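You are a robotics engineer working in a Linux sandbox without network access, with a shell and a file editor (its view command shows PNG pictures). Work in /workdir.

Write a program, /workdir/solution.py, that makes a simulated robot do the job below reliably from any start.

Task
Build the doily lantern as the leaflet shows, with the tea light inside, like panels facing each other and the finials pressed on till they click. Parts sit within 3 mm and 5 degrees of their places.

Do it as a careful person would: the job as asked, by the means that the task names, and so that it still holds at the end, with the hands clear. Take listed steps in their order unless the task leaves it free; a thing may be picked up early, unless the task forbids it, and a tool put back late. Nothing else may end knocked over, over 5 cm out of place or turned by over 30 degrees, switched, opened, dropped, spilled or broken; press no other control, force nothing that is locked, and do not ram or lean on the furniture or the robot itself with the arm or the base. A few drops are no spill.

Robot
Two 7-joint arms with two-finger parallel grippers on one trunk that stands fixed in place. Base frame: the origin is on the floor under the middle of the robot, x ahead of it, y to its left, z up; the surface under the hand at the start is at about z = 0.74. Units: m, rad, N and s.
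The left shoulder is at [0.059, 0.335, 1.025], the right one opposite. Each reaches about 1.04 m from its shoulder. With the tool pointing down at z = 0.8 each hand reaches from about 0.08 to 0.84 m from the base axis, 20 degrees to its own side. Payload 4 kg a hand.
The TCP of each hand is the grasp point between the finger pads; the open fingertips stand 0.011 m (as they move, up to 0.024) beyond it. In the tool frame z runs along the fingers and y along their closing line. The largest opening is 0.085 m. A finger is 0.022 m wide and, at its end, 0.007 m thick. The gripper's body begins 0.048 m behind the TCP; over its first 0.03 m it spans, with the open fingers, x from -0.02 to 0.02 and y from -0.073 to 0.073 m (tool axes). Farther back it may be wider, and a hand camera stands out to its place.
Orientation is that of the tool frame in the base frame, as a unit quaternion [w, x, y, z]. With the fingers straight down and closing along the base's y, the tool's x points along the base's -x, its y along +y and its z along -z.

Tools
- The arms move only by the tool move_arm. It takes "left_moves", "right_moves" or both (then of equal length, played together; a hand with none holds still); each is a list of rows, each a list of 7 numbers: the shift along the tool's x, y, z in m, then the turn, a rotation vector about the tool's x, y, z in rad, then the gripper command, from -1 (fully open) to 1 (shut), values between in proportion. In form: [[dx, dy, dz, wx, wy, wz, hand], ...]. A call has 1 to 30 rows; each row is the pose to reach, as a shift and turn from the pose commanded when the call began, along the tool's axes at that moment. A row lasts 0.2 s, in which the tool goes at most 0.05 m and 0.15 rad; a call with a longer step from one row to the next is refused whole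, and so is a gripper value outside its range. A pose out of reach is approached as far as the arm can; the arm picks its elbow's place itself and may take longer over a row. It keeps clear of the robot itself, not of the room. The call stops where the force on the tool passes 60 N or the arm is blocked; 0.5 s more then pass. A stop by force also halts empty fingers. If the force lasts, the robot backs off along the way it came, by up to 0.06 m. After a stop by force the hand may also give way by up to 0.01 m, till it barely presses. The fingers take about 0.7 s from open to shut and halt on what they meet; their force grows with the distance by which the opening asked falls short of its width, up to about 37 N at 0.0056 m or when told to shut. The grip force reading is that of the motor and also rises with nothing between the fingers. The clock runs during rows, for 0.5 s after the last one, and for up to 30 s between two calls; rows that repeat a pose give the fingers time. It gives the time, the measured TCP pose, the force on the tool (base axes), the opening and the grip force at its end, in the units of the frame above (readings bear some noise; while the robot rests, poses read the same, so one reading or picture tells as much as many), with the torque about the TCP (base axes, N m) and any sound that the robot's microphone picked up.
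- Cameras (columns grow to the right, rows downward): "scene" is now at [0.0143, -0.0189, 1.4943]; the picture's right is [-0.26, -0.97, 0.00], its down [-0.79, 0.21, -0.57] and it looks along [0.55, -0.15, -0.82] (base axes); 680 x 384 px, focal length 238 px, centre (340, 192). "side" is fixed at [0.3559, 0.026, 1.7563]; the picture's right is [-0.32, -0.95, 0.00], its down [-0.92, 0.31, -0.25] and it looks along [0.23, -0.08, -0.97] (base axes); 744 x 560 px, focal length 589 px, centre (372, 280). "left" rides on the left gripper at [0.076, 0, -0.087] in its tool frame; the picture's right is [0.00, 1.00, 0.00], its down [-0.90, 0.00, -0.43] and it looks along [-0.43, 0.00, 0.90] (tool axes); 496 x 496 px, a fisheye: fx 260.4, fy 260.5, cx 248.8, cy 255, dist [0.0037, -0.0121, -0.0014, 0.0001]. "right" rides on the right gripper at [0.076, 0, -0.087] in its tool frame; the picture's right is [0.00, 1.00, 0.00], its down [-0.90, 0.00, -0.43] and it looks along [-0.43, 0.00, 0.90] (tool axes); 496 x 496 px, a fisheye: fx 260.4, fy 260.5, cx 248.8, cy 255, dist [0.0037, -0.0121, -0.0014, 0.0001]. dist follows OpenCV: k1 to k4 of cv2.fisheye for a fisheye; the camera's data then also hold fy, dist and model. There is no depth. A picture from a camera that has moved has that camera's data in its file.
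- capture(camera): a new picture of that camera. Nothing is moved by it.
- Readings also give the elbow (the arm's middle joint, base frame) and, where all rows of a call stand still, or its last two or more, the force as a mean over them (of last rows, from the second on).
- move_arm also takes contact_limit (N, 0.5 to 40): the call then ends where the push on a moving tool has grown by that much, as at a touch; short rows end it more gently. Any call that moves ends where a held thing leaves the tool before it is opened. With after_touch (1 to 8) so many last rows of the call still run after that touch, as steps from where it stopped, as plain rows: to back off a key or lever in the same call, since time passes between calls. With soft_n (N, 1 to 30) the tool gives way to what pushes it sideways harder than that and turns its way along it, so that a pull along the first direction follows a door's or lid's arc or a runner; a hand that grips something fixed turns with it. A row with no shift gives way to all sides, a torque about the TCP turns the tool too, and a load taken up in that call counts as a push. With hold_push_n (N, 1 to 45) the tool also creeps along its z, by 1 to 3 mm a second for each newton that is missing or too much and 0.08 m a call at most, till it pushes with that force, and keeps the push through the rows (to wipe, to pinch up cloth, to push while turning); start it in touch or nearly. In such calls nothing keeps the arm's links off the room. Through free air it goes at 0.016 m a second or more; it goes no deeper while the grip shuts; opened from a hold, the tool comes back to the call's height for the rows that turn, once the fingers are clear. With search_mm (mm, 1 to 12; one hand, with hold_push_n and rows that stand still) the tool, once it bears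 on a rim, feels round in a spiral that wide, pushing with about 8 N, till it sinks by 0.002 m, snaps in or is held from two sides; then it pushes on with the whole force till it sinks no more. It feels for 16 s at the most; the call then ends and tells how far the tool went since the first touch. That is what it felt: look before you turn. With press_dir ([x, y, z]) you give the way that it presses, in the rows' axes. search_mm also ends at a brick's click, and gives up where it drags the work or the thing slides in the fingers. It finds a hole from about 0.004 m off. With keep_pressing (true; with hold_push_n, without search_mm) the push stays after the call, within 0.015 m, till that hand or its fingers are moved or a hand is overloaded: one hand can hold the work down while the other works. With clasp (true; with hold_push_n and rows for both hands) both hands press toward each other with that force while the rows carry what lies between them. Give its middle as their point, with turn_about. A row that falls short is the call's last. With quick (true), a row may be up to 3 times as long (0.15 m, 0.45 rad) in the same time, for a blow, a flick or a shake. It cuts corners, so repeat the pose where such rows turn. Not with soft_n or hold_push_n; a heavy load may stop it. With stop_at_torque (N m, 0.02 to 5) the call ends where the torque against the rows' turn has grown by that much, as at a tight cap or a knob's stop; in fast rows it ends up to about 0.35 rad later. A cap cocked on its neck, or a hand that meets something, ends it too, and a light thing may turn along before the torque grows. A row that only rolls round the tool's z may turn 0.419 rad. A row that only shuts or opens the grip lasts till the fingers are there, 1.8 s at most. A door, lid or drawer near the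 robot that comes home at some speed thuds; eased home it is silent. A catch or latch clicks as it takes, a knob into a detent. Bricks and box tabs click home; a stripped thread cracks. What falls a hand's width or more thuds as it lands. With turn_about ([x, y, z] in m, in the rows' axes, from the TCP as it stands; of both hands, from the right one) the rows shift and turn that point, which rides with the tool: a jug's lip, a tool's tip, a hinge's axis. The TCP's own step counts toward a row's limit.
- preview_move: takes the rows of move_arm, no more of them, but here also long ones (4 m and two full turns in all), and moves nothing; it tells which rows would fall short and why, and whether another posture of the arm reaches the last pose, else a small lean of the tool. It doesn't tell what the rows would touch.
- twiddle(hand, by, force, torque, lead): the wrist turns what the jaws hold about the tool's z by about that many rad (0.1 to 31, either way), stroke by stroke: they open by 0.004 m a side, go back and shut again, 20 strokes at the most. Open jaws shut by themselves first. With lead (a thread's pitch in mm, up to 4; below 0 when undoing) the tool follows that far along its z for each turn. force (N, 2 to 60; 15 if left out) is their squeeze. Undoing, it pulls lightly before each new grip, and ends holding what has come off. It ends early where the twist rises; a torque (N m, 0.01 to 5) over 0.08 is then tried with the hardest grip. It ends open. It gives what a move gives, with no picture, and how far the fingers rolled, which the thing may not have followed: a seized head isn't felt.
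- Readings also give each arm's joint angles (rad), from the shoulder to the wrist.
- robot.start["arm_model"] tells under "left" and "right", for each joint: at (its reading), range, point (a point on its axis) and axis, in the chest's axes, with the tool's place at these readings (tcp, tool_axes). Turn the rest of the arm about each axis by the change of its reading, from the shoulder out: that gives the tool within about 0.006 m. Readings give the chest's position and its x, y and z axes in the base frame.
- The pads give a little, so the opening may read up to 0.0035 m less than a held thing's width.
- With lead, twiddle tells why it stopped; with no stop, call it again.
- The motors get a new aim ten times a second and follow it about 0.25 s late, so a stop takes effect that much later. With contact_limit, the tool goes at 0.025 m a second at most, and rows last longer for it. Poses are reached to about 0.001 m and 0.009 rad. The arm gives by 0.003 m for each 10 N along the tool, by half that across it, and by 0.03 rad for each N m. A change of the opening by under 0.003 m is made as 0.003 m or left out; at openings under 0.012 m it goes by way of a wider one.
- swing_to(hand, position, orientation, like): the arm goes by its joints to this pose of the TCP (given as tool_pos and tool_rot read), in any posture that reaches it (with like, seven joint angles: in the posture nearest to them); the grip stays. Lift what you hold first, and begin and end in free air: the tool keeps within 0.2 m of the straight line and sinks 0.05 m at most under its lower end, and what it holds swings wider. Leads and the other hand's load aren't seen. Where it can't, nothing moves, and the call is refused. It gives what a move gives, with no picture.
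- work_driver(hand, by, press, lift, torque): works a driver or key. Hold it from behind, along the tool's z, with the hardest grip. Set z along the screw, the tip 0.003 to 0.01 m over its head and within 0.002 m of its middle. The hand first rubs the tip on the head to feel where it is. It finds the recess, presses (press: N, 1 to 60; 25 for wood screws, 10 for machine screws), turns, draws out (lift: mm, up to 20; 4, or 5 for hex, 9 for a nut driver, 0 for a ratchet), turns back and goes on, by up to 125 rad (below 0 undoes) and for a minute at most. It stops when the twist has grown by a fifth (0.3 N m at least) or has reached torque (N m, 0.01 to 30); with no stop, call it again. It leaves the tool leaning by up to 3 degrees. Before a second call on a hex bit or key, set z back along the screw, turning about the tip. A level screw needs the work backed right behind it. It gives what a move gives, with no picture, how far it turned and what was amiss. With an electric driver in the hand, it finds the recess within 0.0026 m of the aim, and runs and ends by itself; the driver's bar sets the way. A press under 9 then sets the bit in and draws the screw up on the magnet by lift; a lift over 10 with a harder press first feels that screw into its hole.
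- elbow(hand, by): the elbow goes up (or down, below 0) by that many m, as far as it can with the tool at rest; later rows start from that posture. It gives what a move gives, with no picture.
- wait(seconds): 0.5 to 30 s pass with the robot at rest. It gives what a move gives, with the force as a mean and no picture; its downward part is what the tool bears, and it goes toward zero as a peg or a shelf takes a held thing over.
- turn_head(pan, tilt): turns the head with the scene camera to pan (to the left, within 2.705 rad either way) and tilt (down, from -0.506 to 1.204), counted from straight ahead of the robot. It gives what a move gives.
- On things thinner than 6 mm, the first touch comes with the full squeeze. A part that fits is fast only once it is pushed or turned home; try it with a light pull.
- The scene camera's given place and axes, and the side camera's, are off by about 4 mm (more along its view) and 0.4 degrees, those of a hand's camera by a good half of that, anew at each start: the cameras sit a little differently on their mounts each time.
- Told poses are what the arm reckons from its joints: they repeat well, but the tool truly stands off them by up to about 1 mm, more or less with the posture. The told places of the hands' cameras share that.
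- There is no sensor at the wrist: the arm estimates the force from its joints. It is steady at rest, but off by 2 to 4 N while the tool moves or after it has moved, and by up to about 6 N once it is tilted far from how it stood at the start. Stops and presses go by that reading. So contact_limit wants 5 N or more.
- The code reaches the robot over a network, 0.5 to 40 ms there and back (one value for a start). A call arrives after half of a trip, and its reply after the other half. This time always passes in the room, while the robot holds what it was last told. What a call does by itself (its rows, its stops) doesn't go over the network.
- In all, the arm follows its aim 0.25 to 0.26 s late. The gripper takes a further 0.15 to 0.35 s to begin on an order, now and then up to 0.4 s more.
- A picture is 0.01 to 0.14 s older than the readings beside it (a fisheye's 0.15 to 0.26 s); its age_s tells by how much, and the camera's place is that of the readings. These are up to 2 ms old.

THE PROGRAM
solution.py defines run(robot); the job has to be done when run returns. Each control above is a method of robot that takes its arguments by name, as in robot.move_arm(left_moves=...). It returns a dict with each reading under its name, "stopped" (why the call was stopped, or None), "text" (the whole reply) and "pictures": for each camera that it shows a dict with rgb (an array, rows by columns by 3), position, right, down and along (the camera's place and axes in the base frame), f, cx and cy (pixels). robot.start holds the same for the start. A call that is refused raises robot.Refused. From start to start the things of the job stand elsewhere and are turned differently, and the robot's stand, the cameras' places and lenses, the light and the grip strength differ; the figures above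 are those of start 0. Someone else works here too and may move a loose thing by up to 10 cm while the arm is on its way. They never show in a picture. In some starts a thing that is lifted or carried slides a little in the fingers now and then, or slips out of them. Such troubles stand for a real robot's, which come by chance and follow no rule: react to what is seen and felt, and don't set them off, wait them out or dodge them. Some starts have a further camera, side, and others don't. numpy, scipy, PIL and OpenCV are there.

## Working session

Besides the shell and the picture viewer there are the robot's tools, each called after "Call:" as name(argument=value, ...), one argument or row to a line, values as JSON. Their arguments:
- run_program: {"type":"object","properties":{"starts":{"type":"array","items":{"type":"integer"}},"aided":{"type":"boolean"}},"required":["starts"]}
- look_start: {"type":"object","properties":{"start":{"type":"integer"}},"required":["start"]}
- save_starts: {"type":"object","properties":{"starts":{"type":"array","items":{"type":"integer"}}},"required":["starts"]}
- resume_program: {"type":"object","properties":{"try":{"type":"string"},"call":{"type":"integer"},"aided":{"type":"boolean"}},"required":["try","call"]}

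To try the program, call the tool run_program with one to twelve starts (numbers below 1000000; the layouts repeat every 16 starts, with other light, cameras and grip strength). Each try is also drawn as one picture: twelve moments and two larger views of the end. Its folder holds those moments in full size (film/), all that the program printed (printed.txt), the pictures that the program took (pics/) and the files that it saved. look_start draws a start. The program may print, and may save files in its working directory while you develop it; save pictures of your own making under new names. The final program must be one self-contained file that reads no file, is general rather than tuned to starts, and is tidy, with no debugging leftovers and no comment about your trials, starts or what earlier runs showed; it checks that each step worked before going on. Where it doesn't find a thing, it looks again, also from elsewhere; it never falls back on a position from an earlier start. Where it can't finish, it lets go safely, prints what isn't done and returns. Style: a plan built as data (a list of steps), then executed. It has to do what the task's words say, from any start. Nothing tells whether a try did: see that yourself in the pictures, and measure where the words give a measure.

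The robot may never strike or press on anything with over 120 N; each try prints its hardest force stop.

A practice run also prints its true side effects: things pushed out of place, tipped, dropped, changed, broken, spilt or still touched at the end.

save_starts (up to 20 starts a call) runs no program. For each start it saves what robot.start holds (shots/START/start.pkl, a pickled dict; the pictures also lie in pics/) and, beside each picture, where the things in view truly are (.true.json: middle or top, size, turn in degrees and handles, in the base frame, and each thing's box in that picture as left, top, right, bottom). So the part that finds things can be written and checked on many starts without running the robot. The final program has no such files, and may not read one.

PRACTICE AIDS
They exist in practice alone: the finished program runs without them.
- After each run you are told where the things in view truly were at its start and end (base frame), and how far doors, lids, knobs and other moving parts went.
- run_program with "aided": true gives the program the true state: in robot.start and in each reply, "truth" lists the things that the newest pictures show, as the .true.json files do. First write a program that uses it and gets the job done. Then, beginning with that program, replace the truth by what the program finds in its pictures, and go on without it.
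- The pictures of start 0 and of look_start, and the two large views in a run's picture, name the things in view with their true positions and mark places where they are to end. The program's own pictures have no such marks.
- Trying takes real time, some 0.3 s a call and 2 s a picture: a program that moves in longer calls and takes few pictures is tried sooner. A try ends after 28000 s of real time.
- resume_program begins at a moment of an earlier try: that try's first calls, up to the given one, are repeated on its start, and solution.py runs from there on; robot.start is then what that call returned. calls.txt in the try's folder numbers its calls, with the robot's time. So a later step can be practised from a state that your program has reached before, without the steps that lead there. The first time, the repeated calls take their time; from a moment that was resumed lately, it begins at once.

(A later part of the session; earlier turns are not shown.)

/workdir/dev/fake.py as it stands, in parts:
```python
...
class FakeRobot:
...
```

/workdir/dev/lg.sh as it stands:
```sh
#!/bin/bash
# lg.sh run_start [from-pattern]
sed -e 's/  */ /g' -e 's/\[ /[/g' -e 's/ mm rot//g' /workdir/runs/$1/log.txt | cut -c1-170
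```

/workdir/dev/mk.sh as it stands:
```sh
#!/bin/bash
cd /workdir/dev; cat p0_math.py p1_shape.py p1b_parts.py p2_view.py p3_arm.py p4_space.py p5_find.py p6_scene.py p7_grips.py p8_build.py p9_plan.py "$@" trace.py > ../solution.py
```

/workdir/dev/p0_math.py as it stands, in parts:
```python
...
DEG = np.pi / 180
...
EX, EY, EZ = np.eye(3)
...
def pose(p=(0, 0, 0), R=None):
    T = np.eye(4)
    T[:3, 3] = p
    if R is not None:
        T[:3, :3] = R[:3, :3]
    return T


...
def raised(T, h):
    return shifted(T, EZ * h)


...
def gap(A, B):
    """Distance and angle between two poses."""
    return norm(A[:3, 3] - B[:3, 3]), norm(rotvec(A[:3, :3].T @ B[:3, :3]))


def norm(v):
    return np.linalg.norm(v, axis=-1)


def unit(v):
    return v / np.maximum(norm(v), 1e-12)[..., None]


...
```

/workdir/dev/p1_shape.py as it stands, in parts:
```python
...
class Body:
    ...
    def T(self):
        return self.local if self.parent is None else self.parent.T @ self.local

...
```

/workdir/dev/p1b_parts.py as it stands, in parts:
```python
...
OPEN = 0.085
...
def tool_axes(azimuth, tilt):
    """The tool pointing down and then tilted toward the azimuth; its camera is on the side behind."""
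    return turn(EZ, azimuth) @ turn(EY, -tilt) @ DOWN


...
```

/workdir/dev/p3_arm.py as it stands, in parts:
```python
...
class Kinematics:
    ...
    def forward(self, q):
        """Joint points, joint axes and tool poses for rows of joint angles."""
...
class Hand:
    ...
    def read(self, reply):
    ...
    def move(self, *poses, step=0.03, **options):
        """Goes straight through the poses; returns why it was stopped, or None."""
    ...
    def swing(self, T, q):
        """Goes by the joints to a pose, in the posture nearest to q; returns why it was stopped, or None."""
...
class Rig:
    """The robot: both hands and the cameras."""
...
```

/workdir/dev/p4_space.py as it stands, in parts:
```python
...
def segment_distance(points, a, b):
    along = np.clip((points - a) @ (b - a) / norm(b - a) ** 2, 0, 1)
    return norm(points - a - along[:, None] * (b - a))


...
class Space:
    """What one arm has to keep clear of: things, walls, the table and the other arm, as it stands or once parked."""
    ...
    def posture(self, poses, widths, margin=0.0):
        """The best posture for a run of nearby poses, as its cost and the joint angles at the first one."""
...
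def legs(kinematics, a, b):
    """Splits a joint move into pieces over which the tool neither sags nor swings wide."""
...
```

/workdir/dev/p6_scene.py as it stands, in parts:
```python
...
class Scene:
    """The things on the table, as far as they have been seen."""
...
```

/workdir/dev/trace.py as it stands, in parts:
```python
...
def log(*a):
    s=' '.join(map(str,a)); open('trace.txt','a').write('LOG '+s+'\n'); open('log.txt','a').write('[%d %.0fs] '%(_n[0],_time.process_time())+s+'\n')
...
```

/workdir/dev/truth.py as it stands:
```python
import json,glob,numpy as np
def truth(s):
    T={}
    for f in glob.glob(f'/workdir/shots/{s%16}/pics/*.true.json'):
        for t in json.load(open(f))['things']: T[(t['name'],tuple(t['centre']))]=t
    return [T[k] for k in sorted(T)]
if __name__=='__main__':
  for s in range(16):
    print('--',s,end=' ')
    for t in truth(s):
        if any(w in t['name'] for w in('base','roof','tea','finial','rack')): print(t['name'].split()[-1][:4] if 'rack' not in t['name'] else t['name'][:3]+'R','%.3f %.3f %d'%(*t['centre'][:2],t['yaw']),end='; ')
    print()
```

Call:
resume_program(
  try="013_start9",
  call=135,
)

```text
start 9: the program ran to its end; ended at 369 s after 18 calls; force stops 0; side effects: none; picture: runs/017_start9/film.png
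truly, at the start (base frame, m): lantern base middle [0.468, -0.173, 0.757], turned 4.0 degrees; lantern post middle [0.787, 0.211, 0.819], turned 57.0 degrees; lantern post middle [0.76, 0.171, 0.819], turned 57.0 degrees; lantern post middle [0.734, 0.131, 0.819], turned -33.0 degrees; lantern post middle [0.708, 0.09, 0.819], turned -123.0 degrees; tea light middle [0.775, 0.02, 0.758], turned -171.0 degrees; doily panel middle [0.601, 0.1, 0.799], turned -17.0 degrees; doily panel middle [0.58, 0.027, 0.799], turned -17.0 degrees; doily panel middle [0.591, 0.063, 0.799], turned -17.0 degrees; doily panel middle [0.569, -0.009, 0.799], turned -17.0 degrees; lantern roof middle [0.603, -0.416, 0.764], turned 160.0 degrees; brass finial middle [0.67, -0.204, 0.748], turned 16.0 degrees; brass finial middle [0.699, -0.11, 0.748], turned 12.0 degrees; brass finial middle [0.716, -0.209, 0.748], turned 4.0 degrees; brass finial middle [0.684, -0.022, 0.748], turned -47.0 degrees; letter a block middle [0.56, 0.465, 0.756], turned 2.0 degrees
truly, at the end (base frame, m): lantern base middle [0.468, -0.174, 0.757], turned 4.0 degrees; lantern post middle [0.787, 0.21, 0.819], turned 57.0 degrees; lantern post middle [0.761, 0.17, 0.819], turned 57.0 degrees; lantern post middle [0.525, 0.117, 0.784], turned -22.0 degrees; lantern post middle [0.517, -0.216, 0.822], turned 94.0 degrees; tea light middle [0.469, -0.174, 0.786], turned -78.0 degrees; doily panel middle [0.601, 0.1, 0.799], turned -17.0 degrees; doily panel middle [0.58, 0.027, 0.799], turned -17.0 degrees; doily panel middle [0.591, 0.063, 0.799], turned -17.0 degrees; doily panel middle [0.569, -0.009, 0.799], turned -17.0 degrees; lantern roof middle [0.603, -0.416, 0.764], turned 160.0 degrees; brass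 finial middle [0.67, -0.204, 0.748], turned 16.0 degrees; brass finial middle [0.699, -0.11, 0.748], turned 12.0 degrees; brass finial middle [0.716, -0.209, 0.748], turned 4.0 degrees; brass finial middle [0.684, -0.022, 0.748], turned -47.0 degrees; panel rack middle [0.586, 0.048, 0.749], turned -107.0 degrees
neutral ok [ 0.4 -0.3  0.8  0.5 -0.7  0.1 -0.5] 0.0179
x 70 no posture
x 60 no posture
x 50 no posture
x 45 no posture
x 40 no posture
x 35 no posture
x 30 no posture
x -70 ok [-0.2 -0.3 -1.   1.1  1.3 -0.4 -1.8] 0.0179
 back ok [ 0.2  0.3  1.  -1.1 -1.4  0.4  1.8] 0.0179
y 70 ok [-1.3 -0.2 -1.4  0.7 -0.4 -0.7  0.2] 0.0179
 back ok [ 1.3  0.2  1.4 -0.7  0.4  0.7 -0.2] 0.0179
y -70 no posture
y -60 no posture
y -50 no posture
y -45 no posture
y -40 no posture
y -35 no posture
y -30 no posture
roll -180 NO [ 0.   0.   0.1 -0.  -0.   0.  -3.1]
roll 180 NO [ 0.   0.   0.1 -0.  -0.   0.  -3.1]
roll -150 ok [ 0.   0.   0.1 -0.  -0.   0.  -2.6] 0.0179
 back ok [-0.   0.  -0.  -0.  -0.   0.   2.6] 0.0179
yaw 180 NO [-1.2 -0.2 -1.4  0.5 -0.2 -0.6 -3.2]
yaw -180 NO [-1.2 -0.2 -1.4  0.5 -0.2 -0.6 -3.2]
yaw 150 NO [-0.9 -0.1 -1.   0.2 -0.3 -0.2 -2.6]
yaw -150 NO [-1.4 -0.3 -1.6  0.8 -0.  -0.9 -3.8]
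yaw 120 no posture
yaw -120 ok [-1.4 -0.1 -2.1  0.9  0.7 -0.8  1.3] 0.0179
 back ok [ 1.4  0.1  2.1 -0.9 -0.8  0.8 -1.4] 0.0179
yaw 90 no posture
yaw -90 ok [-1.2 -0.2 -2.   0.9  0.9 -0.6  0.7] 0.0179
 back ok [ 1.1  0.2  1.9 -0.8 -0.9  0.6 -0.7] 0.0113
```

```bash
cd /workdir/dev; cat > t8.py <<'EOF'
exec(open('/workdir/dev/g2.py').read())
np.set_printoptions(precision=2,suppress=True,linewidth=200)
D=pickle.load(open(f'/workdir/runs/016_start9/sw.pkl','rb'))
rig=Rig(FakeRobot(9)); K=rig.left.kinematics
up=D[0][6][:3,:3].T@EZ
L=[(d[4],d[1],d[2]) for d in D if d[7]>.015]
qN=D[0][1]+np.array([0.4,-0.3,0.8,0.5,-0.7,0.1,-0.5])
for ok,d in [(1,[-0.2,-0.3,-1.,1.1,1.3,-0.4,-1.8]),(1,[-1.3,-0.2,-1.4,0.7,-0.4,-0.7,0.2]),(0,[0,0,0,0,0,0,-3.14]),(1,[0,0,0,0,0,0,-2.62]),(0,[-1.2,-0.2,-1.4,0.5,-0.2,-0.6,-3.2]),(0,[-0.9,-0.1,-1.,0.2,-0.3,-0.2,-2.6]),(0,[-1.4,-0.3,-1.6,0.8,-0.,-0.9,-3.8]),(1,[-1.4,-0.1,-2.1,0.9,0.7,-0.8,1.3]),(1,[-1.2,-0.2,-2.,0.9,0.9,-0.6,0.7])]:
    L.append((ok,qN,qN+d))
L.append((0,D[0][1],np.array([0.6,0.68,0,1.45,-0.6,0.77,-1.85])))
ang=lambda a,b: np.arccos(np.clip(np.sum(a*b,-1),-1,1))/DEG
for ok,q0,q in L:
    J,_,P=K.forward(np.linspace(q0,q,30))
    g=P[:,2,:3]
    geo=unit(np.linspace(g[0],g[-1],60))
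    dev=ang(g[:,None],geo[None]).min(1).max()
    z=P[:,:3,2]; devz=ang(z[:,None],unit(np.linspace(z[0],z[-1],60))[None]).min(1).max()
    print(ok,'dev %3d'%dev,'devz %3d'%devz,'ends %3d'%ang(g[0],g[-1]),'max from start %3d'%ang(g,g[0]).max(),'from end %3d'%ang(g,g[-1]).max(),'minboth %3d'%np.minimum(ang(g,g[0]),ang(g,g[-1])).max(),'g0',g[0],'g1',g[-1],'bend %.2f'%q0[3], 'wide %.2f'%segment_distance(P[:,:3,3],P[0,:3,3],P[-1,:3,3]+1e-6).max())
EOF
OMP_NUM_THREADS=1 python t8.py
```

```text
0 dev  23 devz   6 ends  43 max from start  44 from end  43 minboth  30 g0 [-0.48  0.   -0.88] g1 [ 0.26  0.   -0.97] bend 0.20 wide 0.01
0 dev  18 devz  10 ends  66 max from start  66 from end  66 minboth  37 g0 [-0.48  0.   -0.88] g1 [ 0.61  0.   -0.79] bend 0.20 wide 0.07
0 dev   5 devz   2 ends  47 max from start  47 from end  47 minboth  23 g0 [-0.48  0.   -0.88] g1 [ 0.33 -0.   -0.95] bend 0.20 wide 0.03
1 dev   2 devz   1 ends   8 max from start   8 from end  11 minboth   4 g0 [-0.48  0.   -0.88] g1 [-0.6 -0.  -0.8] bend 0.20 wide 0.01
0 dev  32 devz   3 ends  72 max from start  72 from end  72 minboth  46 g0 [-0.6 -0.  -0.8] g1 [ 0.57 -0.   -0.82] bend 1.44 wide 0.02
1 dev   1 devz   2 ends  11 max from start  11 from end  11 minboth   5 g0 [-0.6 -0.  -0.8] g1 [-0.43 -0.   -0.9 ] bend 1.44 wide 0.03
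1 dev  23 devz   1 ends  50 max from start  50 from end  50 minboth  33 g0 [-0.43 -0.   -0.9 ] g1 [ 0.42  0.   -0.91] bend 1.11 wide 0.00
1 dev   3 devz   0 ends  22 max from start  22 from end  22 minboth  11 g0 [ 0.42 -0.01 -0.91] g1 [ 0.04 -0.   -1.  ] bend 0.74 wide 0.01
1 dev  12 devz   5 ends   9 max from start  13 from end  15 minboth  12 g0 [ 0.04  0.   -1.  ] g1 [-0.12 -0.   -0.99] bend 1.50 wide 0.03
0 dev  22 devz  14 ends  23 max from start  23 from end  42 minboth  22 g0 [-0.12 -0.   -0.99] g1 [-0.51 -0.   -0.86] bend 1.11 wide 0.06
1 dev   6 devz   5 ends  21 max from start  21 from end  22 minboth  12 g0 [-0.12 -0.   -0.99] g1 [ 0.25 -0.   -0.97] bend 1.11 wide 0.04
1 dev   7 devz   5 ends   6 max from start   7 from end  11 minboth   7 g0 [ 0.25  0.   -0.97] g1 [ 0.35  0.   -0.94] bend 1.79 wide 0.03
1 dev  12 devz   2 ends  36 max from start  36 from end  36 minboth  21 g0 [ 0.35  0.   -0.94] g1 [-0.27 -0.   -0.96] bend 0.88 wide 0.01
1 dev   1 devz   1 ends  19 max from start  19 from end  19 minboth   9 g0 [-0.27  0.   -0.96] g1 [ 0.06 -0.   -1.  ] bend 1.15 wide 0.01
1 dev   2 devz   0 ends   0 max from start   2 from end   2 minboth   2 g0 [ 0.06  0.   -1.  ] g1 [ 0.07 -0.   -1.  ] bend 1.24 wide 0.01
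1 dev   0 devz   0 ends  10 max from start  10 from end  10 minboth   5 g0 [ 0.07 -0.   -1.  ] g1 [ 0.26 -0.   -0.97] bend 1.15 wide 0.02
1 dev  19 devz   2 ends  38 max from start  38 from end  38 minboth  26 g0 [ 0.26  0.   -0.97] g1 [-0.4  -0.   -0.92] bend 1.12 wide 0.02
1 dev   0 devz   3 ends  23 max from start  23 from end  23 minboth  11 g0 [-0.39  0.   -0.92] g1 [-0. -0. -1.] bend 1.43 wide 0.03
1 dev   5 devz   5 ends   0 max from start   5 from end   5 minboth   5 g0 [ 0.  0. -1.] g1 [-0.01 -0.   -1.  ] bend 0.70 wide 0.02
1 dev  13 devz   0 ends  28 max from start  28 from end  30 minboth  18 g0 [-0.01  0.   -1.  ] g1 [ 0.47 -0.   -0.88] bend 1.41 wide 0.02
1 dev   4 devz   3 ends  29 max from start  29 from end  29 minboth  15 g0 [ 0.47  0.   -0.88] g1 [-0.03 -0.   -1.  ] bend 1.09 wide 0.03
1 dev  15 devz  17 ends  65 max from start  65 from end  65 minboth  35 g0 [-0.46  0.02 -0.89] g1 [-0.13 -0.9  -0.41] bend 0.70 wide 0.07
1 dev   9 devz  10 ends  71 max from start  71 from end  71 minboth  36 g0 [-0.46  0.02 -0.89] g1 [ 0.69  0.03 -0.72] bend 0.70 wide 0.09
0 dev  27 devz   0 ends  54 max from start  54 from end  54 minboth  36 g0 [-0.46  0.02 -0.89] g1 [ 0.46 -0.02 -0.89] bend 0.70 wide 0.00
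1 dev  19 devz   0 ends  52 max from start  52 from end  52 minboth  31 g0 [-0.46  0.02 -0.89] g1 [ 0.39 -0.25 -0.89] bend 0.70 wide 0.00
0 dev  19 devz   8 ends   8 max from start  19 from end  28 minboth  19 g0 [-0.46  0.02 -0.89] g1 [-0.58 -0.02 -0.82] bend 0.70 wide 0.07
0 dev  15 devz   4 ends   3 max from start  15 from end  18 minboth  15 g0 [-0.46  0.02 -0.89] g1 [-0.51  0.03 -0.86] bend 0.70 wide 0.05
0 dev  22 devz  11 ends   6 max from start  22 from end  27 minboth  22 g0 [-0.46  0.02 -0.89] g1 [-0.51 -0.09 -0.86] bend 0.70 wide 0.09
1 dev  28 devz  12 ends  12 max from start  28 from end  32 minboth  28 g0 [-0.46  0.02 -0.89] g1 [-0.42 -0.19 -0.89] bend 0.70 wide 0.14
1 dev  19 devz   8 ends   4 max from start  19 from end  20 minboth  19 g0 [-0.46  0.02 -0.89] g1 [-0.41 -0.04 -0.91] bend 0.70 wide 0.10
0 dev  37 devz   4 ends   1 max from start  37 from end  38 minboth  37 g0 [-0.48  0.   -0.88] g1 [-0.5  -0.   -0.87] bend 0.20 wide 0.05
```

```bash
cd /workdir/dev; cat > e7.py <<'EOF'


def run(robot):
    rig = Rig(robot); scene = Scene(rig); r = np.random.default_rng(1); out=[]
    hand = rig.left; hand.command = .72
    hand.move(raised(hand.T, .12))
    def go(a, b, depth=0):
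        T = hand.kinematics.forward(b[None])[2][0]; q0 = hand.q.copy(); t=_time.time()
        try: hand.swing(T, b); out.append((1, q0, b, hand.width)); return 'k'
        except robot.Refused:
            out.append((0, q0, b, hand.width))
            if depth == 4: return 'X'
            return '(' + go(a, (a+b)/2, depth+1) + go((a+b)/2, b, depth+1) + ')'
    T = pose((.512, -.123, 1.06)) @ tool_axes(-86*DEG, 30*DEG)
    qs = [Space(scene, hand).posture([T], [OPEN])[1]]; start = hand.q.copy()
    print(go(start, qs[0]), hand.width); print(go(qs[0], start), hand.width)
    print(go(start, np.array([0.36,0.64,-0.38,0.93,-0.09,1.49,1.21])), hand.width)
    n = 0
    while n < 60 and hand.width > .015:
        T = pose((r.uniform(.4,.65), hand.side*r.uniform(-.1,.3), r.uniform(1.06,1.12))) @ tool_axes(r.uniform(0,6.3), -r.uniform(15,50)*DEG*r.choice([1,-1]))
        c, q = Space(scene, hand).posture([T], [OPEN])
        if q is None or len(legs(hand.kinematics, hand.q, q)) > 1: continue
        n += 1; print(go(hand.q.copy(), q), end=' ')
    pickle.dump(out, open('sw.pkl', 'wb'))
EOF
./mk.sh e7.py
```

```text
(no output)
```

Call:
resume_program(
  try="013_start9",
  call=135,
)

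```text
start 9: the program ran to its end; ended at 685 s after 90 calls; force stops 0; side effects: none; picture: runs/018_start9/film.png
truly, at the start (base frame, m): lantern base middle [0.468, -0.173, 0.757], turned 4.0 degrees; lantern post middle [0.787, 0.211, 0.819], turned 57.0 degrees; lantern post middle [0.76, 0.171, 0.819], turned 57.0 degrees; lantern post middle [0.734, 0.131, 0.819], turned -33.0 degrees; lantern post middle [0.708, 0.09, 0.819], turned -123.0 degrees; tea light middle [0.775, 0.02, 0.758], turned -171.0 degrees; doily panel middle [0.601, 0.1, 0.799], turned -17.0 degrees; doily panel middle [0.58, 0.027, 0.799], turned -17.0 degrees; doily panel middle [0.591, 0.063, 0.799], turned -17.0 degrees; doily panel middle [0.569, -0.009, 0.799], turned -17.0 degrees; lantern roof middle [0.603, -0.416, 0.764], turned 160.0 degrees; brass finial middle [0.67, -0.204, 0.748], turned 16.0 degrees; brass finial middle [0.699, -0.11, 0.748], turned 12.0 degrees; brass finial middle [0.716, -0.209, 0.748], turned 4.0 degrees; brass finial middle [0.684, -0.022, 0.748], turned -47.0 degrees; letter a block middle [0.56, 0.465, 0.756], turned 2.0 degrees
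truly, at the end (base frame, m): lantern base middle [0.468, -0.174, 0.757], turned 4.0 degrees; lantern post middle [0.787, 0.21, 0.819], turned 57.0 degrees; lantern post middle [0.761, 0.17, 0.819], turned 57.0 degrees; lantern post middle [0.419, 0.2, 0.749], turned -169.0 degrees; lantern post middle [0.517, -0.216, 0.822], turned 94.0 degrees; tea light middle [0.469, -0.174, 0.786], turned -78.0 degrees; doily panel middle [0.601, 0.1, 0.799], turned -17.0 degrees; doily panel middle [0.58, 0.027, 0.799], turned -17.0 degrees; doily panel middle [0.591, 0.063, 0.799], turned -17.0 degrees; doily panel middle [0.569, -0.009, 0.799], turned -17.0 degrees; lantern roof middle [0.603, -0.416, 0.764], turned 160.0 degrees; brass finial middle [0.67, -0.204, 0.748], turned 16.0 degrees; brass finial middle [0.699, -0.11, 0.748], turned 12.0 degrees; brass finial middle [0.716, -0.209, 0.748], turned 4.0 degrees; brass finial middle [0.684, -0.022, 0.748], turned -47.0 degrees; letter l block middle [0.56, 0.355, 0.756], turned -97.0 degrees
(((kk)k)(kk)) 0.0179
((kk)(k(kk))) 0.0179
(kk) 0.0179
k k (kk) k k k k k k k (kk) k k k k k k k k k k k k k k k k k k k k k k k k k k k k k k (kk) k k k k k k k k k k k (kk) (kk) (kk)
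```

```bash
cd /workdir/dev; cat > t8.py <<'EOF'
exec(open('/workdir/dev/g2.py').read())
np.set_printoptions(precision=2,suppress=True,linewidth=200)
D=pickle.load(open(f'/workdir/runs/018_start9/sw.pkl','rb'))
rig=Rig(FakeRobot(9)); K=rig.left.kinematics
ang=lambda a,b: np.arccos(np.clip(np.sum(a*b,-1),-1,1))/DEG
R=[]
for ok,q0,q,w in D:
    if w<.015: continue
    J,_,P=K.forward(np.linspace(q0,q,30))
    g=P[:,2,:3]; geo=unit(np.linspace(g[0],g[-1],60))
    R.append((ok,ang(g[:,None],geo[None]).min(1).max(),ang(g[0],g[-1]),ang(g,g[0]).max(),np.minimum(ang(g,g[0]),ang(g,g[-1])).max(),gap(P[0],P[-1])[1]/DEG,np.abs(q-q0).max(),q0[3],q[3]))
R=np.array(R); print(len(R)); print(R[R[:,0]==0]); k=R[R[:,0]==1]; print(k[np.argsort(-k[:,1])][:12])
EOF
OMP_NUM_THREADS=1 python t8.py; grep -n "left the tool\|thud" ../runs/01[678]_start9/trace.txt | cut -c1-220
```

```text
88
[[  0.    41.43   1.41  41.43  41.43 142.89   4.11   0.2    1.18]
 [  0.    17.72  41.47  41.47  26.88 109.25   2.06   0.2    0.69]
 [  0.     4.68  29.31  29.31  15.19  54.04   1.03   0.2    0.45]
 [  0.    18.61  42.97  42.97  27.88 119.04   2.06   0.7    1.18]
 [  0.    41.39   1.53  42.92  41.39 143.09   4.1    1.18   0.2 ]
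 [  0.    18.58  42.99  42.99  27.84 118.61   2.04   1.18   0.69]
 [  0.    17.62  41.47  41.47  26.87 109.42   2.08   0.69   0.2 ]
 [  0.     4.62  29.06  29.06  15.02  54.08   1.03   0.44   0.2 ]
 [  0.     5.63  48.01  48.01  23.99  50.51   0.88   0.22   0.93]
 [  0.    37.61  12.88  50.3   37.61 172.07   4.05   1.19   1.64]
 [  0.    43.77  15.69  43.77  43.77  85.39   4.32   1.69   1.58]
 [  0.    40.8   83.57  83.57  55.01 174.52   3.05   1.66   1.89]
 [  0.    39.64  23.96  63.22  39.64 140.18   4.92   1.69   1.02]
 [  0.    26.38  55.28  55.28  36.65 110.9    4.37   1.02   0.74]
 [  0.    13.29  20.14  32.52  13.29 176.46   2.75   0.74   1.11]]
[[  1.    43.44  83.23  83.23  55.52 150.9    2.8    1.22   1.95]
 [  1.    35.82  71.74  72.18  48.83 142.     3.15   1.89   1.62]
 [  1.    35.32  73.98  73.98  48.8  166.33   3.05   1.75   1.46]
 [  1.    34.67  70.89  70.89  47.86 147.91   3.56   1.18   1.19]
 [  1.    32.75  72.26  72.26  45.95 161.36   2.77   1.51   1.09]
 [  1.    27.46  56.98  56.98  38.04 165.89   3.28   0.85   1.36]
 [  1.    26.44  63.26  63.26  40.14 115.7    2.46   1.69   1.35]
 [  1.    25.84  53.    53.    36.03 172.65   2.61   0.93   1.18]
 [  1.    25.57  53.65  53.65  35.46 129.35   3.86   1.18   0.85]
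 [  1.    25.2   54.97  54.97  35.76 153.42   2.35   0.79   1.11]
 [  1.    24.19  59.16  59.16  37.17 144.59   2.19   1.63   1.58]
 [  1.    23.12  74.81  74.81  42.97 126.4    1.16   1.57   1.78]]
../runs/016_start9/trace.txt:23:#18 t=411 L swing   -> p=[575.5, 137.1, 1095.1] F=[-0.3, -0.4, 0.5] w=11.3 g=0.0 heard: thud, thud | stopped (left hand): the held thing left the tool; the commanded pose is now the measur
../runs/017_start9/trace.txt:18:#12 t=369 L swing   -> p=[548.1, 180.4, 1054.9] F=[-0.5, -0.7, 0.5] w=11.3 g=0.0 heard: thud | stopped (left hand): the held thing left the tool; the commanded pose is now the measured one
../runs/018_start9/trace.txt:90:#75 t=685 L swing   -> p=[550.5, 212.2, 1072.5] F=[-0.5, 1.9, 1.2] w=11.3 g=0.1 heard: thud | stopped (left hand): the held thing left the tool; the commanded pose is now the measured onea
```

```bash
cd /workdir; cat > dev/slides.py <<'EOF'
import re,sys,glob,numpy as np
for f in sorted(sum([glob.glob(f'/workdir/runs/{r}_start*/log.txt') for r in sys.argv[1:]],[])):
    out=[]
    for l in open(f):
        m=re.match(r'\[(\d+) .*measure (\D+) ([\d.]+) \[(.*?)\] mm rot \[(.*?)\]',l)
        if m:
            d=np.array(m[4].split(),float); a=np.array(m[5].split(),float)
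            if np.linalg.norm(d)>3 or np.linalg.norm(a)>3 or float(m[3])<.5 and m[2]!='finial': out.append('#%s %s %s %s %s'%(m[1],m[2],m[3],d.round(1),a.round(1)))
        if 'TROUBLE' in l: out.append(l.strip()[:90])
    print(f.split('/')[-2]); [print('   ',o) for o in out[:9]]
EOF
python dev/slides.py 012 013; grep -c "" runs/013_start*/calls.txt; tail -qn1 runs/013_start*/calls.txt
```

```text
012_start0
    [41 17s] TROUBLE the finial is out of reach
    [41 17s] TROUBLE the finial is out of reach
    [41 18s] TROUBLE the finial is out of reach
    [41 19s] TROUBLE the finial is out of reach
    [41 20s] TROUBLE the finial is out of reach
    [41 20s] TROUBLE the finial is out of reach
012_start1
012_start2
    [98 22s] TROUBLE no way to bring a post to its place
    [98 22s] TROUBLE no way to bring a post to its place
    [98 22s] TROUBLE no way to bring a post to its place
    [98 22s] TROUBLE no way to bring a post to its place
    [98 22s] TROUBLE no way to bring a post to its place
    [98 22s] TROUBLE no way to bring a post to its place
012_start3
    [39 16s] TROUBLE the finial is out of reach
    [39 17s] TROUBLE the finial is out of reach
    [39 18s] TROUBLE the finial is out of reach
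    [39 19s] TROUBLE the finial is out of reach
    [39 20s] TROUBLE the finial is out of reach
    [39 20s] TROUBLE the finial is out of reach
012_start4
    [41 16s] TROUBLE the finial is out of reach
    [41 17s] TROUBLE the finial is out of reach
    [41 18s] TROUBLE the finial is out of reach
    [41 18s] TROUBLE the finial is out of reach
    [41 19s] TROUBLE the finial is out of reach
    [41 20s] TROUBLE the finial is out of reach
012_start5
    #289 blue panel part 0.46 [-1.  -0.   1.1] [ 0.  -0.5  0. ]
    #304 blue panel part 0.98 [ 4.4 -0.   1.6] [-0.  -2.8 -0.1]
    [326 40s] TROUBLE the panel rack is not where it was
013_start10
    [407 56s] TROUBLE the roof is not where it was
013_start11
    [125 23s] TROUBLE the post rack came along with a post
    [154 25s] TROUBLE the post rack came along with a post
    [183 27s] TROUBLE the post rack came along with a post
    [600 87s] TROUBLE the right arm found no free way
    [622 93s] TROUBLE the right arm found no free way
    [644 99s] TROUBLE the right arm found no free way
    [666 105s] TROUBLE the right arm found no free way
    [688 111s] TROUBLE the right arm found no free way
    [710 117s] TROUBLE the right arm found no free way
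013_start12
    #89 post 0.87 [-2.7 -0.5 -1.4] [-0.2  0.1 -0.3]
    [126 23s] TROUBLE the post rack came along with a post
    [155 26s] TROUBLE the post rack came along with a post
    [184 28s] TROUBLE the post rack came along with a post
013_start13
013_start6
    #347 post 0.83 [-3.  -0.2  0.6] [-0.1  1.7  0.1]
    [460 44s] TROUBLE the post would not go in
    [652 48s] TROUBLE the post would not go in
    #819 post 0.88 [-3.4 -0.3 -1.6] [-0.1  2.3  0.1]
    [874 51s] TROUBLE the post would not go in
    [882 53s] TROUBLE the post rack is not where it was
    [935 59s] TROUBLE the post slipped out of the fingers
    [1012 75s] TROUBLE no post can be brought to its place
    [1014 78s] TROUBLE no post can be brought to its place
013_start7
    [301 45s] TROUBLE the blue panel slipped out of the fingers
    [342 51s] TROUBLE no blue panel can be brought to its place
    [344 53s] TROUBLE no blue panel can be brought to its place
    [345 55s] TROUBLE no blue panel can be brought to its place
    [345 57s] TROUBLE no blue panel can be brought to its place
    [345 59s] TROUBLE no blue panel can be brought to its place
    [345 61s] TROUBLE no blue panel can be brought to its place
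    [345 63s] TROUBLE no blue panel can be brought to its place
    [345 65s] TROUBLE no blue panel can be brought to its place
013_start8
013_start9
    [114 22s] TROUBLE the post rack came along with a post
    [142 27s] TROUBLE the left arm found no free way
    [178 34s] TROUBLE the right arm found no free way
    [223 37s] TROUBLE the post rack came along with a post
    [252 40s] TROUBLE the post rack came along with a post
    [281 42s] TROUBLE the post rack came along with a post
    [309 48s] TROUBLE the right arm found no free way
    [359 54s] TROUBLE the left arm found no free way
runs/013_start10/calls.txt:622
runs/013_start11/calls.txt:754
runs/013_start12/calls.txt:643
runs/013_start13/calls.txt:558
runs/013_start6/calls.txt:1017
runs/013_start7/calls.txt:345
runs/013_start8/calls.txt:582
runs/013_start9/calls.txt:359
622 1025.3 s swing_to
754 1303.0 s swing_to
643 1139.7 s swing_to
558 951.9 s move_arm
1017 1383.3 s move_arm
345 689.0 s move_arm
582 964.9 s swing_to
359 705.7 s swing_to
```

```bash
cd /workdir/dev; cat sv.py dbg.py; ./lg.sh 013_start7 | tail -24 | head -16; ls ../runs/013_start7/v3[0-4]*; ./lg.sh 013_start6 | tail -32 | head -24; ls ../runs/013_start6/v9[3-9]*
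```

```text
# sv.py run_start out ids... : pictures (with the model as it was believed when taken, if o)
exec(open('/workdir/dev/g2.py').read())
run,out=sys.argv[1:3]; ims=[]; os.path.exists(out) and os.remove(out); sc=float(os.environ.get('SC',1)); crop=eval(os.environ.get('CROP','None'))
for a in sys.argv[3:]:
    v=V(run,int(a.rstrip('o')))
    B=[Body(n,SHAPES[n],T) for n,T,h in getattr(v,'bodies',[]) if n!='leaflet']
    if a.endswith('o'): im=overlay(v,B,sc=sc,crop=crop or (0,0,*v.size))
    else: im=overlay(v,[Body('x',SHAPES['base'],np.eye(4))],sc=sc,crop=crop or (0,0,*v.size),raw=True)
    cv2.putText(im,str(v.id)+v.camera[0],(4,16),0,.55,(0,255,255),2); ims.append(im)
sheet(ims,out)
import pickle
def tool_of(rd,h):
    q=rd[h+'_tool_rot']; return pose(rd[h+'_tool_pos'],Rotation.from_quat([q[1],q[2],q[3],q[0]]).as_matrix())
def load_view(f,mounts):
    p=pickle.load(open(f,'rb')); rd=p['reading']
    if 'left_tool_rot' not in rd:
        v=View(p['cam'],p,mounts[p['cam']],{},{}); v.name=p['name']
        v.tools={p['cam']:v.told@inv(pose((.0758,0,-.0874),rotation(EY*-25.5*DEG)@rotation(EZ*90*DEG)))}; v.widths={p['cam']:.085}; return v
    v=View(p['cam'],p,mounts[p['cam']],{h:tool_of(rd,h) for h in('left','right')},{h:rd[h+'_width'] for h in('left','right')}); v.name=p['name']; v.rd=rd
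    return v
def overlay(v,bodies,scene=(),sc=4,pad=12,crop=None,raw=False,found=True):
    scn=list(scene)+[b for b in bodies if b not in scene]
    px=np.vstack([v.project(apply(b.seen_at(v),b.shape.corners)) for b in bodies])
    lo=np.clip(px.min(0)-pad,0,v.size-2).astype(int); hi=np.clip(px.max(0)+pad,lo+2,v.size).astype(int)
    if crop is not None: lo=np.array(crop[:2]); hi=np.array(crop[2:])
    im=cv2.resize(np.clip(v.image[lo[1]:hi[1],lo[0]:hi[0],::-1]*200,0,255).astype(np.uint8),None,fx=sc,fy=sc,interpolation=cv2.INTER_CUBIC)
    if not raw:
      for b in bodies:
        loc,n,t,w=find_edges(v,b,scn,2)
        P=v.project(apply(b.seen_at(v),loc))
        for p,tt,ww in zip(P,t,w):
            ok=ww>0.1 and norm(p-tt)<1
            cv2.circle(im,tuple((((p-lo+.5)*sc-.5)*16).astype(int)),16,(0,255,0) if ok else (0,0,255),-1,cv2.LINE_AA,4)
    return im
def sheet(ims,out,W=1500):
    rows=[];cur=[];x=0
    for i in ims:
        i=i[:,:W]
        if x+i.shape[1]>W: rows.append(cur);cur=[];x=0
        cur.append(i);x+=i.shape[1]
    rows.append(cur)
    M=np.zeros((sum(max(i.shape[0] for i in r) for r in rows),max(sum(i.shape[1] for i in r) for r in rows),3),np.uint8);y=0
    for r in rows:
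        x=0
        for i in r: M[y:y+i.shape[0],x:x+i.shape[1]]=i;x+=i.shape[1]
        y+=max(i.shape[0] for i in r)
    cv2.imwrite(out,M)
def show(T): return '%s mm rot %s'%((T[:3,3]*1000).round(2),(rotvec(T)/DEG).round(2))
np.set_printoptions(precision=4,suppress=True,linewidth=200)

def lv(f,mounts=None):
    d=pickle.load(open(f,'rb')); v=View.__new__(View); v.__dict__.update(d); v.rgb=v.rgb.astype(np.float32); v.local=np.eye(4)
    if mounts is None: v.mount=Mount(); v.mount.local=d['mount']
    else: v.mount=mounts.setdefault(v.camera,Mount())
    v.image=v.rgb/v.white(); v.linear=v.image**2.2; return v
def lvs(run,mounts=None,lo=0,hi=9999):
    import glob,re
    fs=sorted(glob.glob(f'/workdir/runs/{run}*/v*.pkl'),key=lambda f:int(re.search(r'/v(\d+)_',f)[1]))
    return [lv(f,mounts) for f in fs if lo<=int(re.search(r'/v(\d+)_',f)[1])<=hi]

class FH:
    def __init__(s,name,T=None): s.name=name; s.T=T
    def seen_at(s,v): return v.tools[s.name]
[345 63s] choose blue panel None inf
[345 63s] choose blue panel None inf
[345 63s] choose blue panel None inf
[345 63s] choose blue panel None inf
[345 63s] choose blue panel None inf
[345 63s] choose blue panel None inf
[345 63s] choose blue panel None inf
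[345 63s] TROUBLE no blue panel can be brought to its place
[345 63s] choose blue panel None 3
[345 64s] choose blue panel None inf
[345 64s] choose blue panel None inf
[345 64s] choose blue panel None inf
[345 64s] choose blue panel None inf
[345 64s] choose blue panel None 4
[345 65s] choose blue panel None inf
[345 65s] choose blue panel None inf
../runs/013_start7/v305_right.pkl
../runs/013_start7/v308_right.pkl
../runs/013_start7/v312_left.pkl
../runs/013_start7/v317_right.pkl
../runs/013_start7/v323_right.pkl
../runs/013_start7/v330_right.pkl
../runs/013_start7/v331_left.pkl
../runs/013_start7/v334_right.pkl
../runs/013_start7/v335_left.pkl
../runs/013_start7/v341_right.pkl
../runs/013_start7/v342_left.pkl
[1017 89s] choose post None 3
[1017 89s] choose post None inf
[1017 89s] choose post None inf
[1017 90s] choose post None inf
[1017 90s] choose post None inf
[1017 90s] choose post None 4
[1017 90s] choose post None inf
[1017 90s] choose post None inf
[1017 90s] choose post None inf
[1017 90s] choose post None inf
[1017 90s] choose post None inf
[1017 91s] choose post None inf
[1017 91s] choose post None inf
[1017 91s] choose post None inf
[1017 91s] choose post None inf
[1017 91s] TROUBLE no post can be brought to its place
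[1017 91s] choose post None 3
[1017 92s] choose post None inf
[1017 92s] choose post None inf
[1017 92s] choose post None inf
[1017 92s] choose post None inf
[1017 92s] choose post None 4
[1017 93s] choose post None inf
[1017 93s] choose post None inf
../runs/013_start6/v938_right.pkl
../runs/013_start6/v944_right.pkl
../runs/013_start6/v949_left.pkl
../runs/013_start6/v951_left.pkl
../runs/013_start6/v953_left.pkl
../runs/013_start6/v956_left.pkl
../runs/013_start6/v960_right.pkl
../runs/013_start6/v962_right.pkl
../runs/013_start6/v965_right.pkl
../runs/013_start6/v968_right.pkl
../runs/013_start6/v972_right.pkl
../runs/013_start6/v976_left.pkl
../runs/013_start6/v982_left.pkl
../runs/013_start6/v994_left.pkl
../runs/013_start6/v995_right.pkl
../runs/013_start6/v998_left.pkl
../runs/013_start6/v999_right.pkl
```

```bash
cd /workdir/dev; OMP_NUM_THREADS=1 python sv.py 013_start7 /tmp/a.png 305o 308o 312o 317o 323o 330o; ./lg.sh 013_start7 | grep -A14 "slipped" | head -20;  ./lg.sh 013_start6 | grep -A26 "slipped" | head -30
```

```text
[301 45s] TROUBLE the blue panel slipped out of the fingers
[312 46s] match 0.89 0.53 [461.83 78.1 741.89] [65.55 -74.75 -74.81]
[312 47s] match 0.16 0.16 [383.39 1.91 741.6 ] [34.74 106.58 106.59]
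[312 47s] refound blue panel [461.83 78.1 741.89] [65.55 -74.75 -74.81] 0.50
[312 47s] choose blue panel ('right', 3) 0.73
[317 47s] confirm blue panel 0.99 0.99 [0.2 -0.13 0.05] [-0.24 -0.21 -0.19]
[323 47s] rack standing 0.98 hanging 0.98 risen 0.1 [-0.6 0.27 -0.21] [-0.01 0.02 -0.4 ]
[331 48s] measure blue panel 0.98 [0.55 0.04 -0. ] [-0.12 0.09 0.03] | 0.79 [-1.28 0.38 -0.3 ] [0.01 0.03 -0.1 ]
[335 49s] measure blue panel 0.97 [0.08 0.07 -0.4 ] [-0.03 -0.05 0.19] | 0.79 [0.13 0.24 -0.23] [0.01 0.04 -0.01]
[336 49s] settle 1 [0.2 0. -0.3]
[337 49s] peck blue panel 0 [0.22 0.23 104.3 ] [0.1 -0.18 -0.11] [-1.7 -0.6 0.4]
[338 49s] lowered blue panel 0 [0.39 -0.29 0.5 ] [-0.01 -0.07 0.02] [-2.4 -1.6 6. ]
[342 49s] placed blue panel 0.97 [-0.34 0.2 -0.02] [-0.21 0.26 0.2 ]
[342 49s] == slide in a blue panel
[342 49s] choose blue panel None 3
[935 59s] TROUBLE the post slipped out of the fingers
[944 61s] match 0.99 0.44 [419.86 -250.54 748.99] [97.15 45.88 -97.15]
[944 61s] match 0.65 0.36 [350.85 -322.36 748.99] [-36.08 84.66 36.08]
[944 61s] match 0.57 0.35 [182.29 -604.66 748.99] [-74.74 65.59 74.74]
[944 61s] match 0.66 0.11 [182.33 -538.33 740. ] [-0. -0. -5.19]
[944 61s] match 0.37 0.32 [182.78 -456.99 740.01] [0. 0. -5.51]
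[944 61s] match 0.27 0.33 [179.56 -231.48 740. ] [-0. -0. -4.39]
[944 61s] refound post [300.65 -418.31 977.22] [-10.95 30.42 52.49] 0.45
[968 63s] match 1.00 0.52 [429.86 -239.09 748.89] [97.6 45.43 -97.56]
[968 63s] match 0.79 0.41 [571.72 309.96 749.01] [-67.47 70.43 67.47]
[968 63s] match 0.78 0.35 [506.94 282.08 749. ] [-70.34 68.6 70.34]
[968 64s] match 0.14 0.27 [497.59 318.87 740. ] [0.01 0. -5.04]
[968 64s] match 0.13 0.38 [768.54 403.35 740. ] [0. 0. -6.75]
[968 64s] match 0.07 0.38 [569.1 359.49 740.01] [-0.01 -0.01 -6.82]
[968 64s] refound post [429.86 -239.09 748.89] [97.6 45.43 -97.56] 0.52
[968 64s] groove 1 0.0
[972 64s] groove 1 1.0
[972 64s] choose post ('left', 64) 0.45
[976 65s] confirm post 0.89 0.97 [1.62 0.21 -0.03] [-0.02 -0.01 0.2 ]
[982 65s] rack standing 0.97 hanging 0.99 risen 3.9 [0.22 -0.02 0. ] [-0.02 0.01 -0.03]
[995 72s] measure post 0.90 [0.14 -0.71 -0.13] [-0.12 -0.05 -0.11] | 0.91 [-0.56 1.71 0.43] [0.03 -0.04 -0.6 ]
[999 72s] measure post 0.89 [-0.05 -0.05 0.01] [0.01 0.02 -0.09] | 0.90 [0.09 -0.14 -0.04] [0.02 0. 0.02]
[1006 72s] settle 7 [0.8 0. 0.4]
[1007 72s] peck post 0 [-0.19 0. 14.69] [-0.3 -0.24 -0. ] [-1.6 -0.5 2.1]
[1008 72s] lowered post 0 [0.03 0.02 0.18] [-0.06 -0.32 0.01] [-1.5 1.1 8.7]
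[1012 73s] placed post 0.86 [-0.13 0.34 -0.22] [0.24 -0.03 -0.03]
[1012 73s] == stand a post in its socket
```

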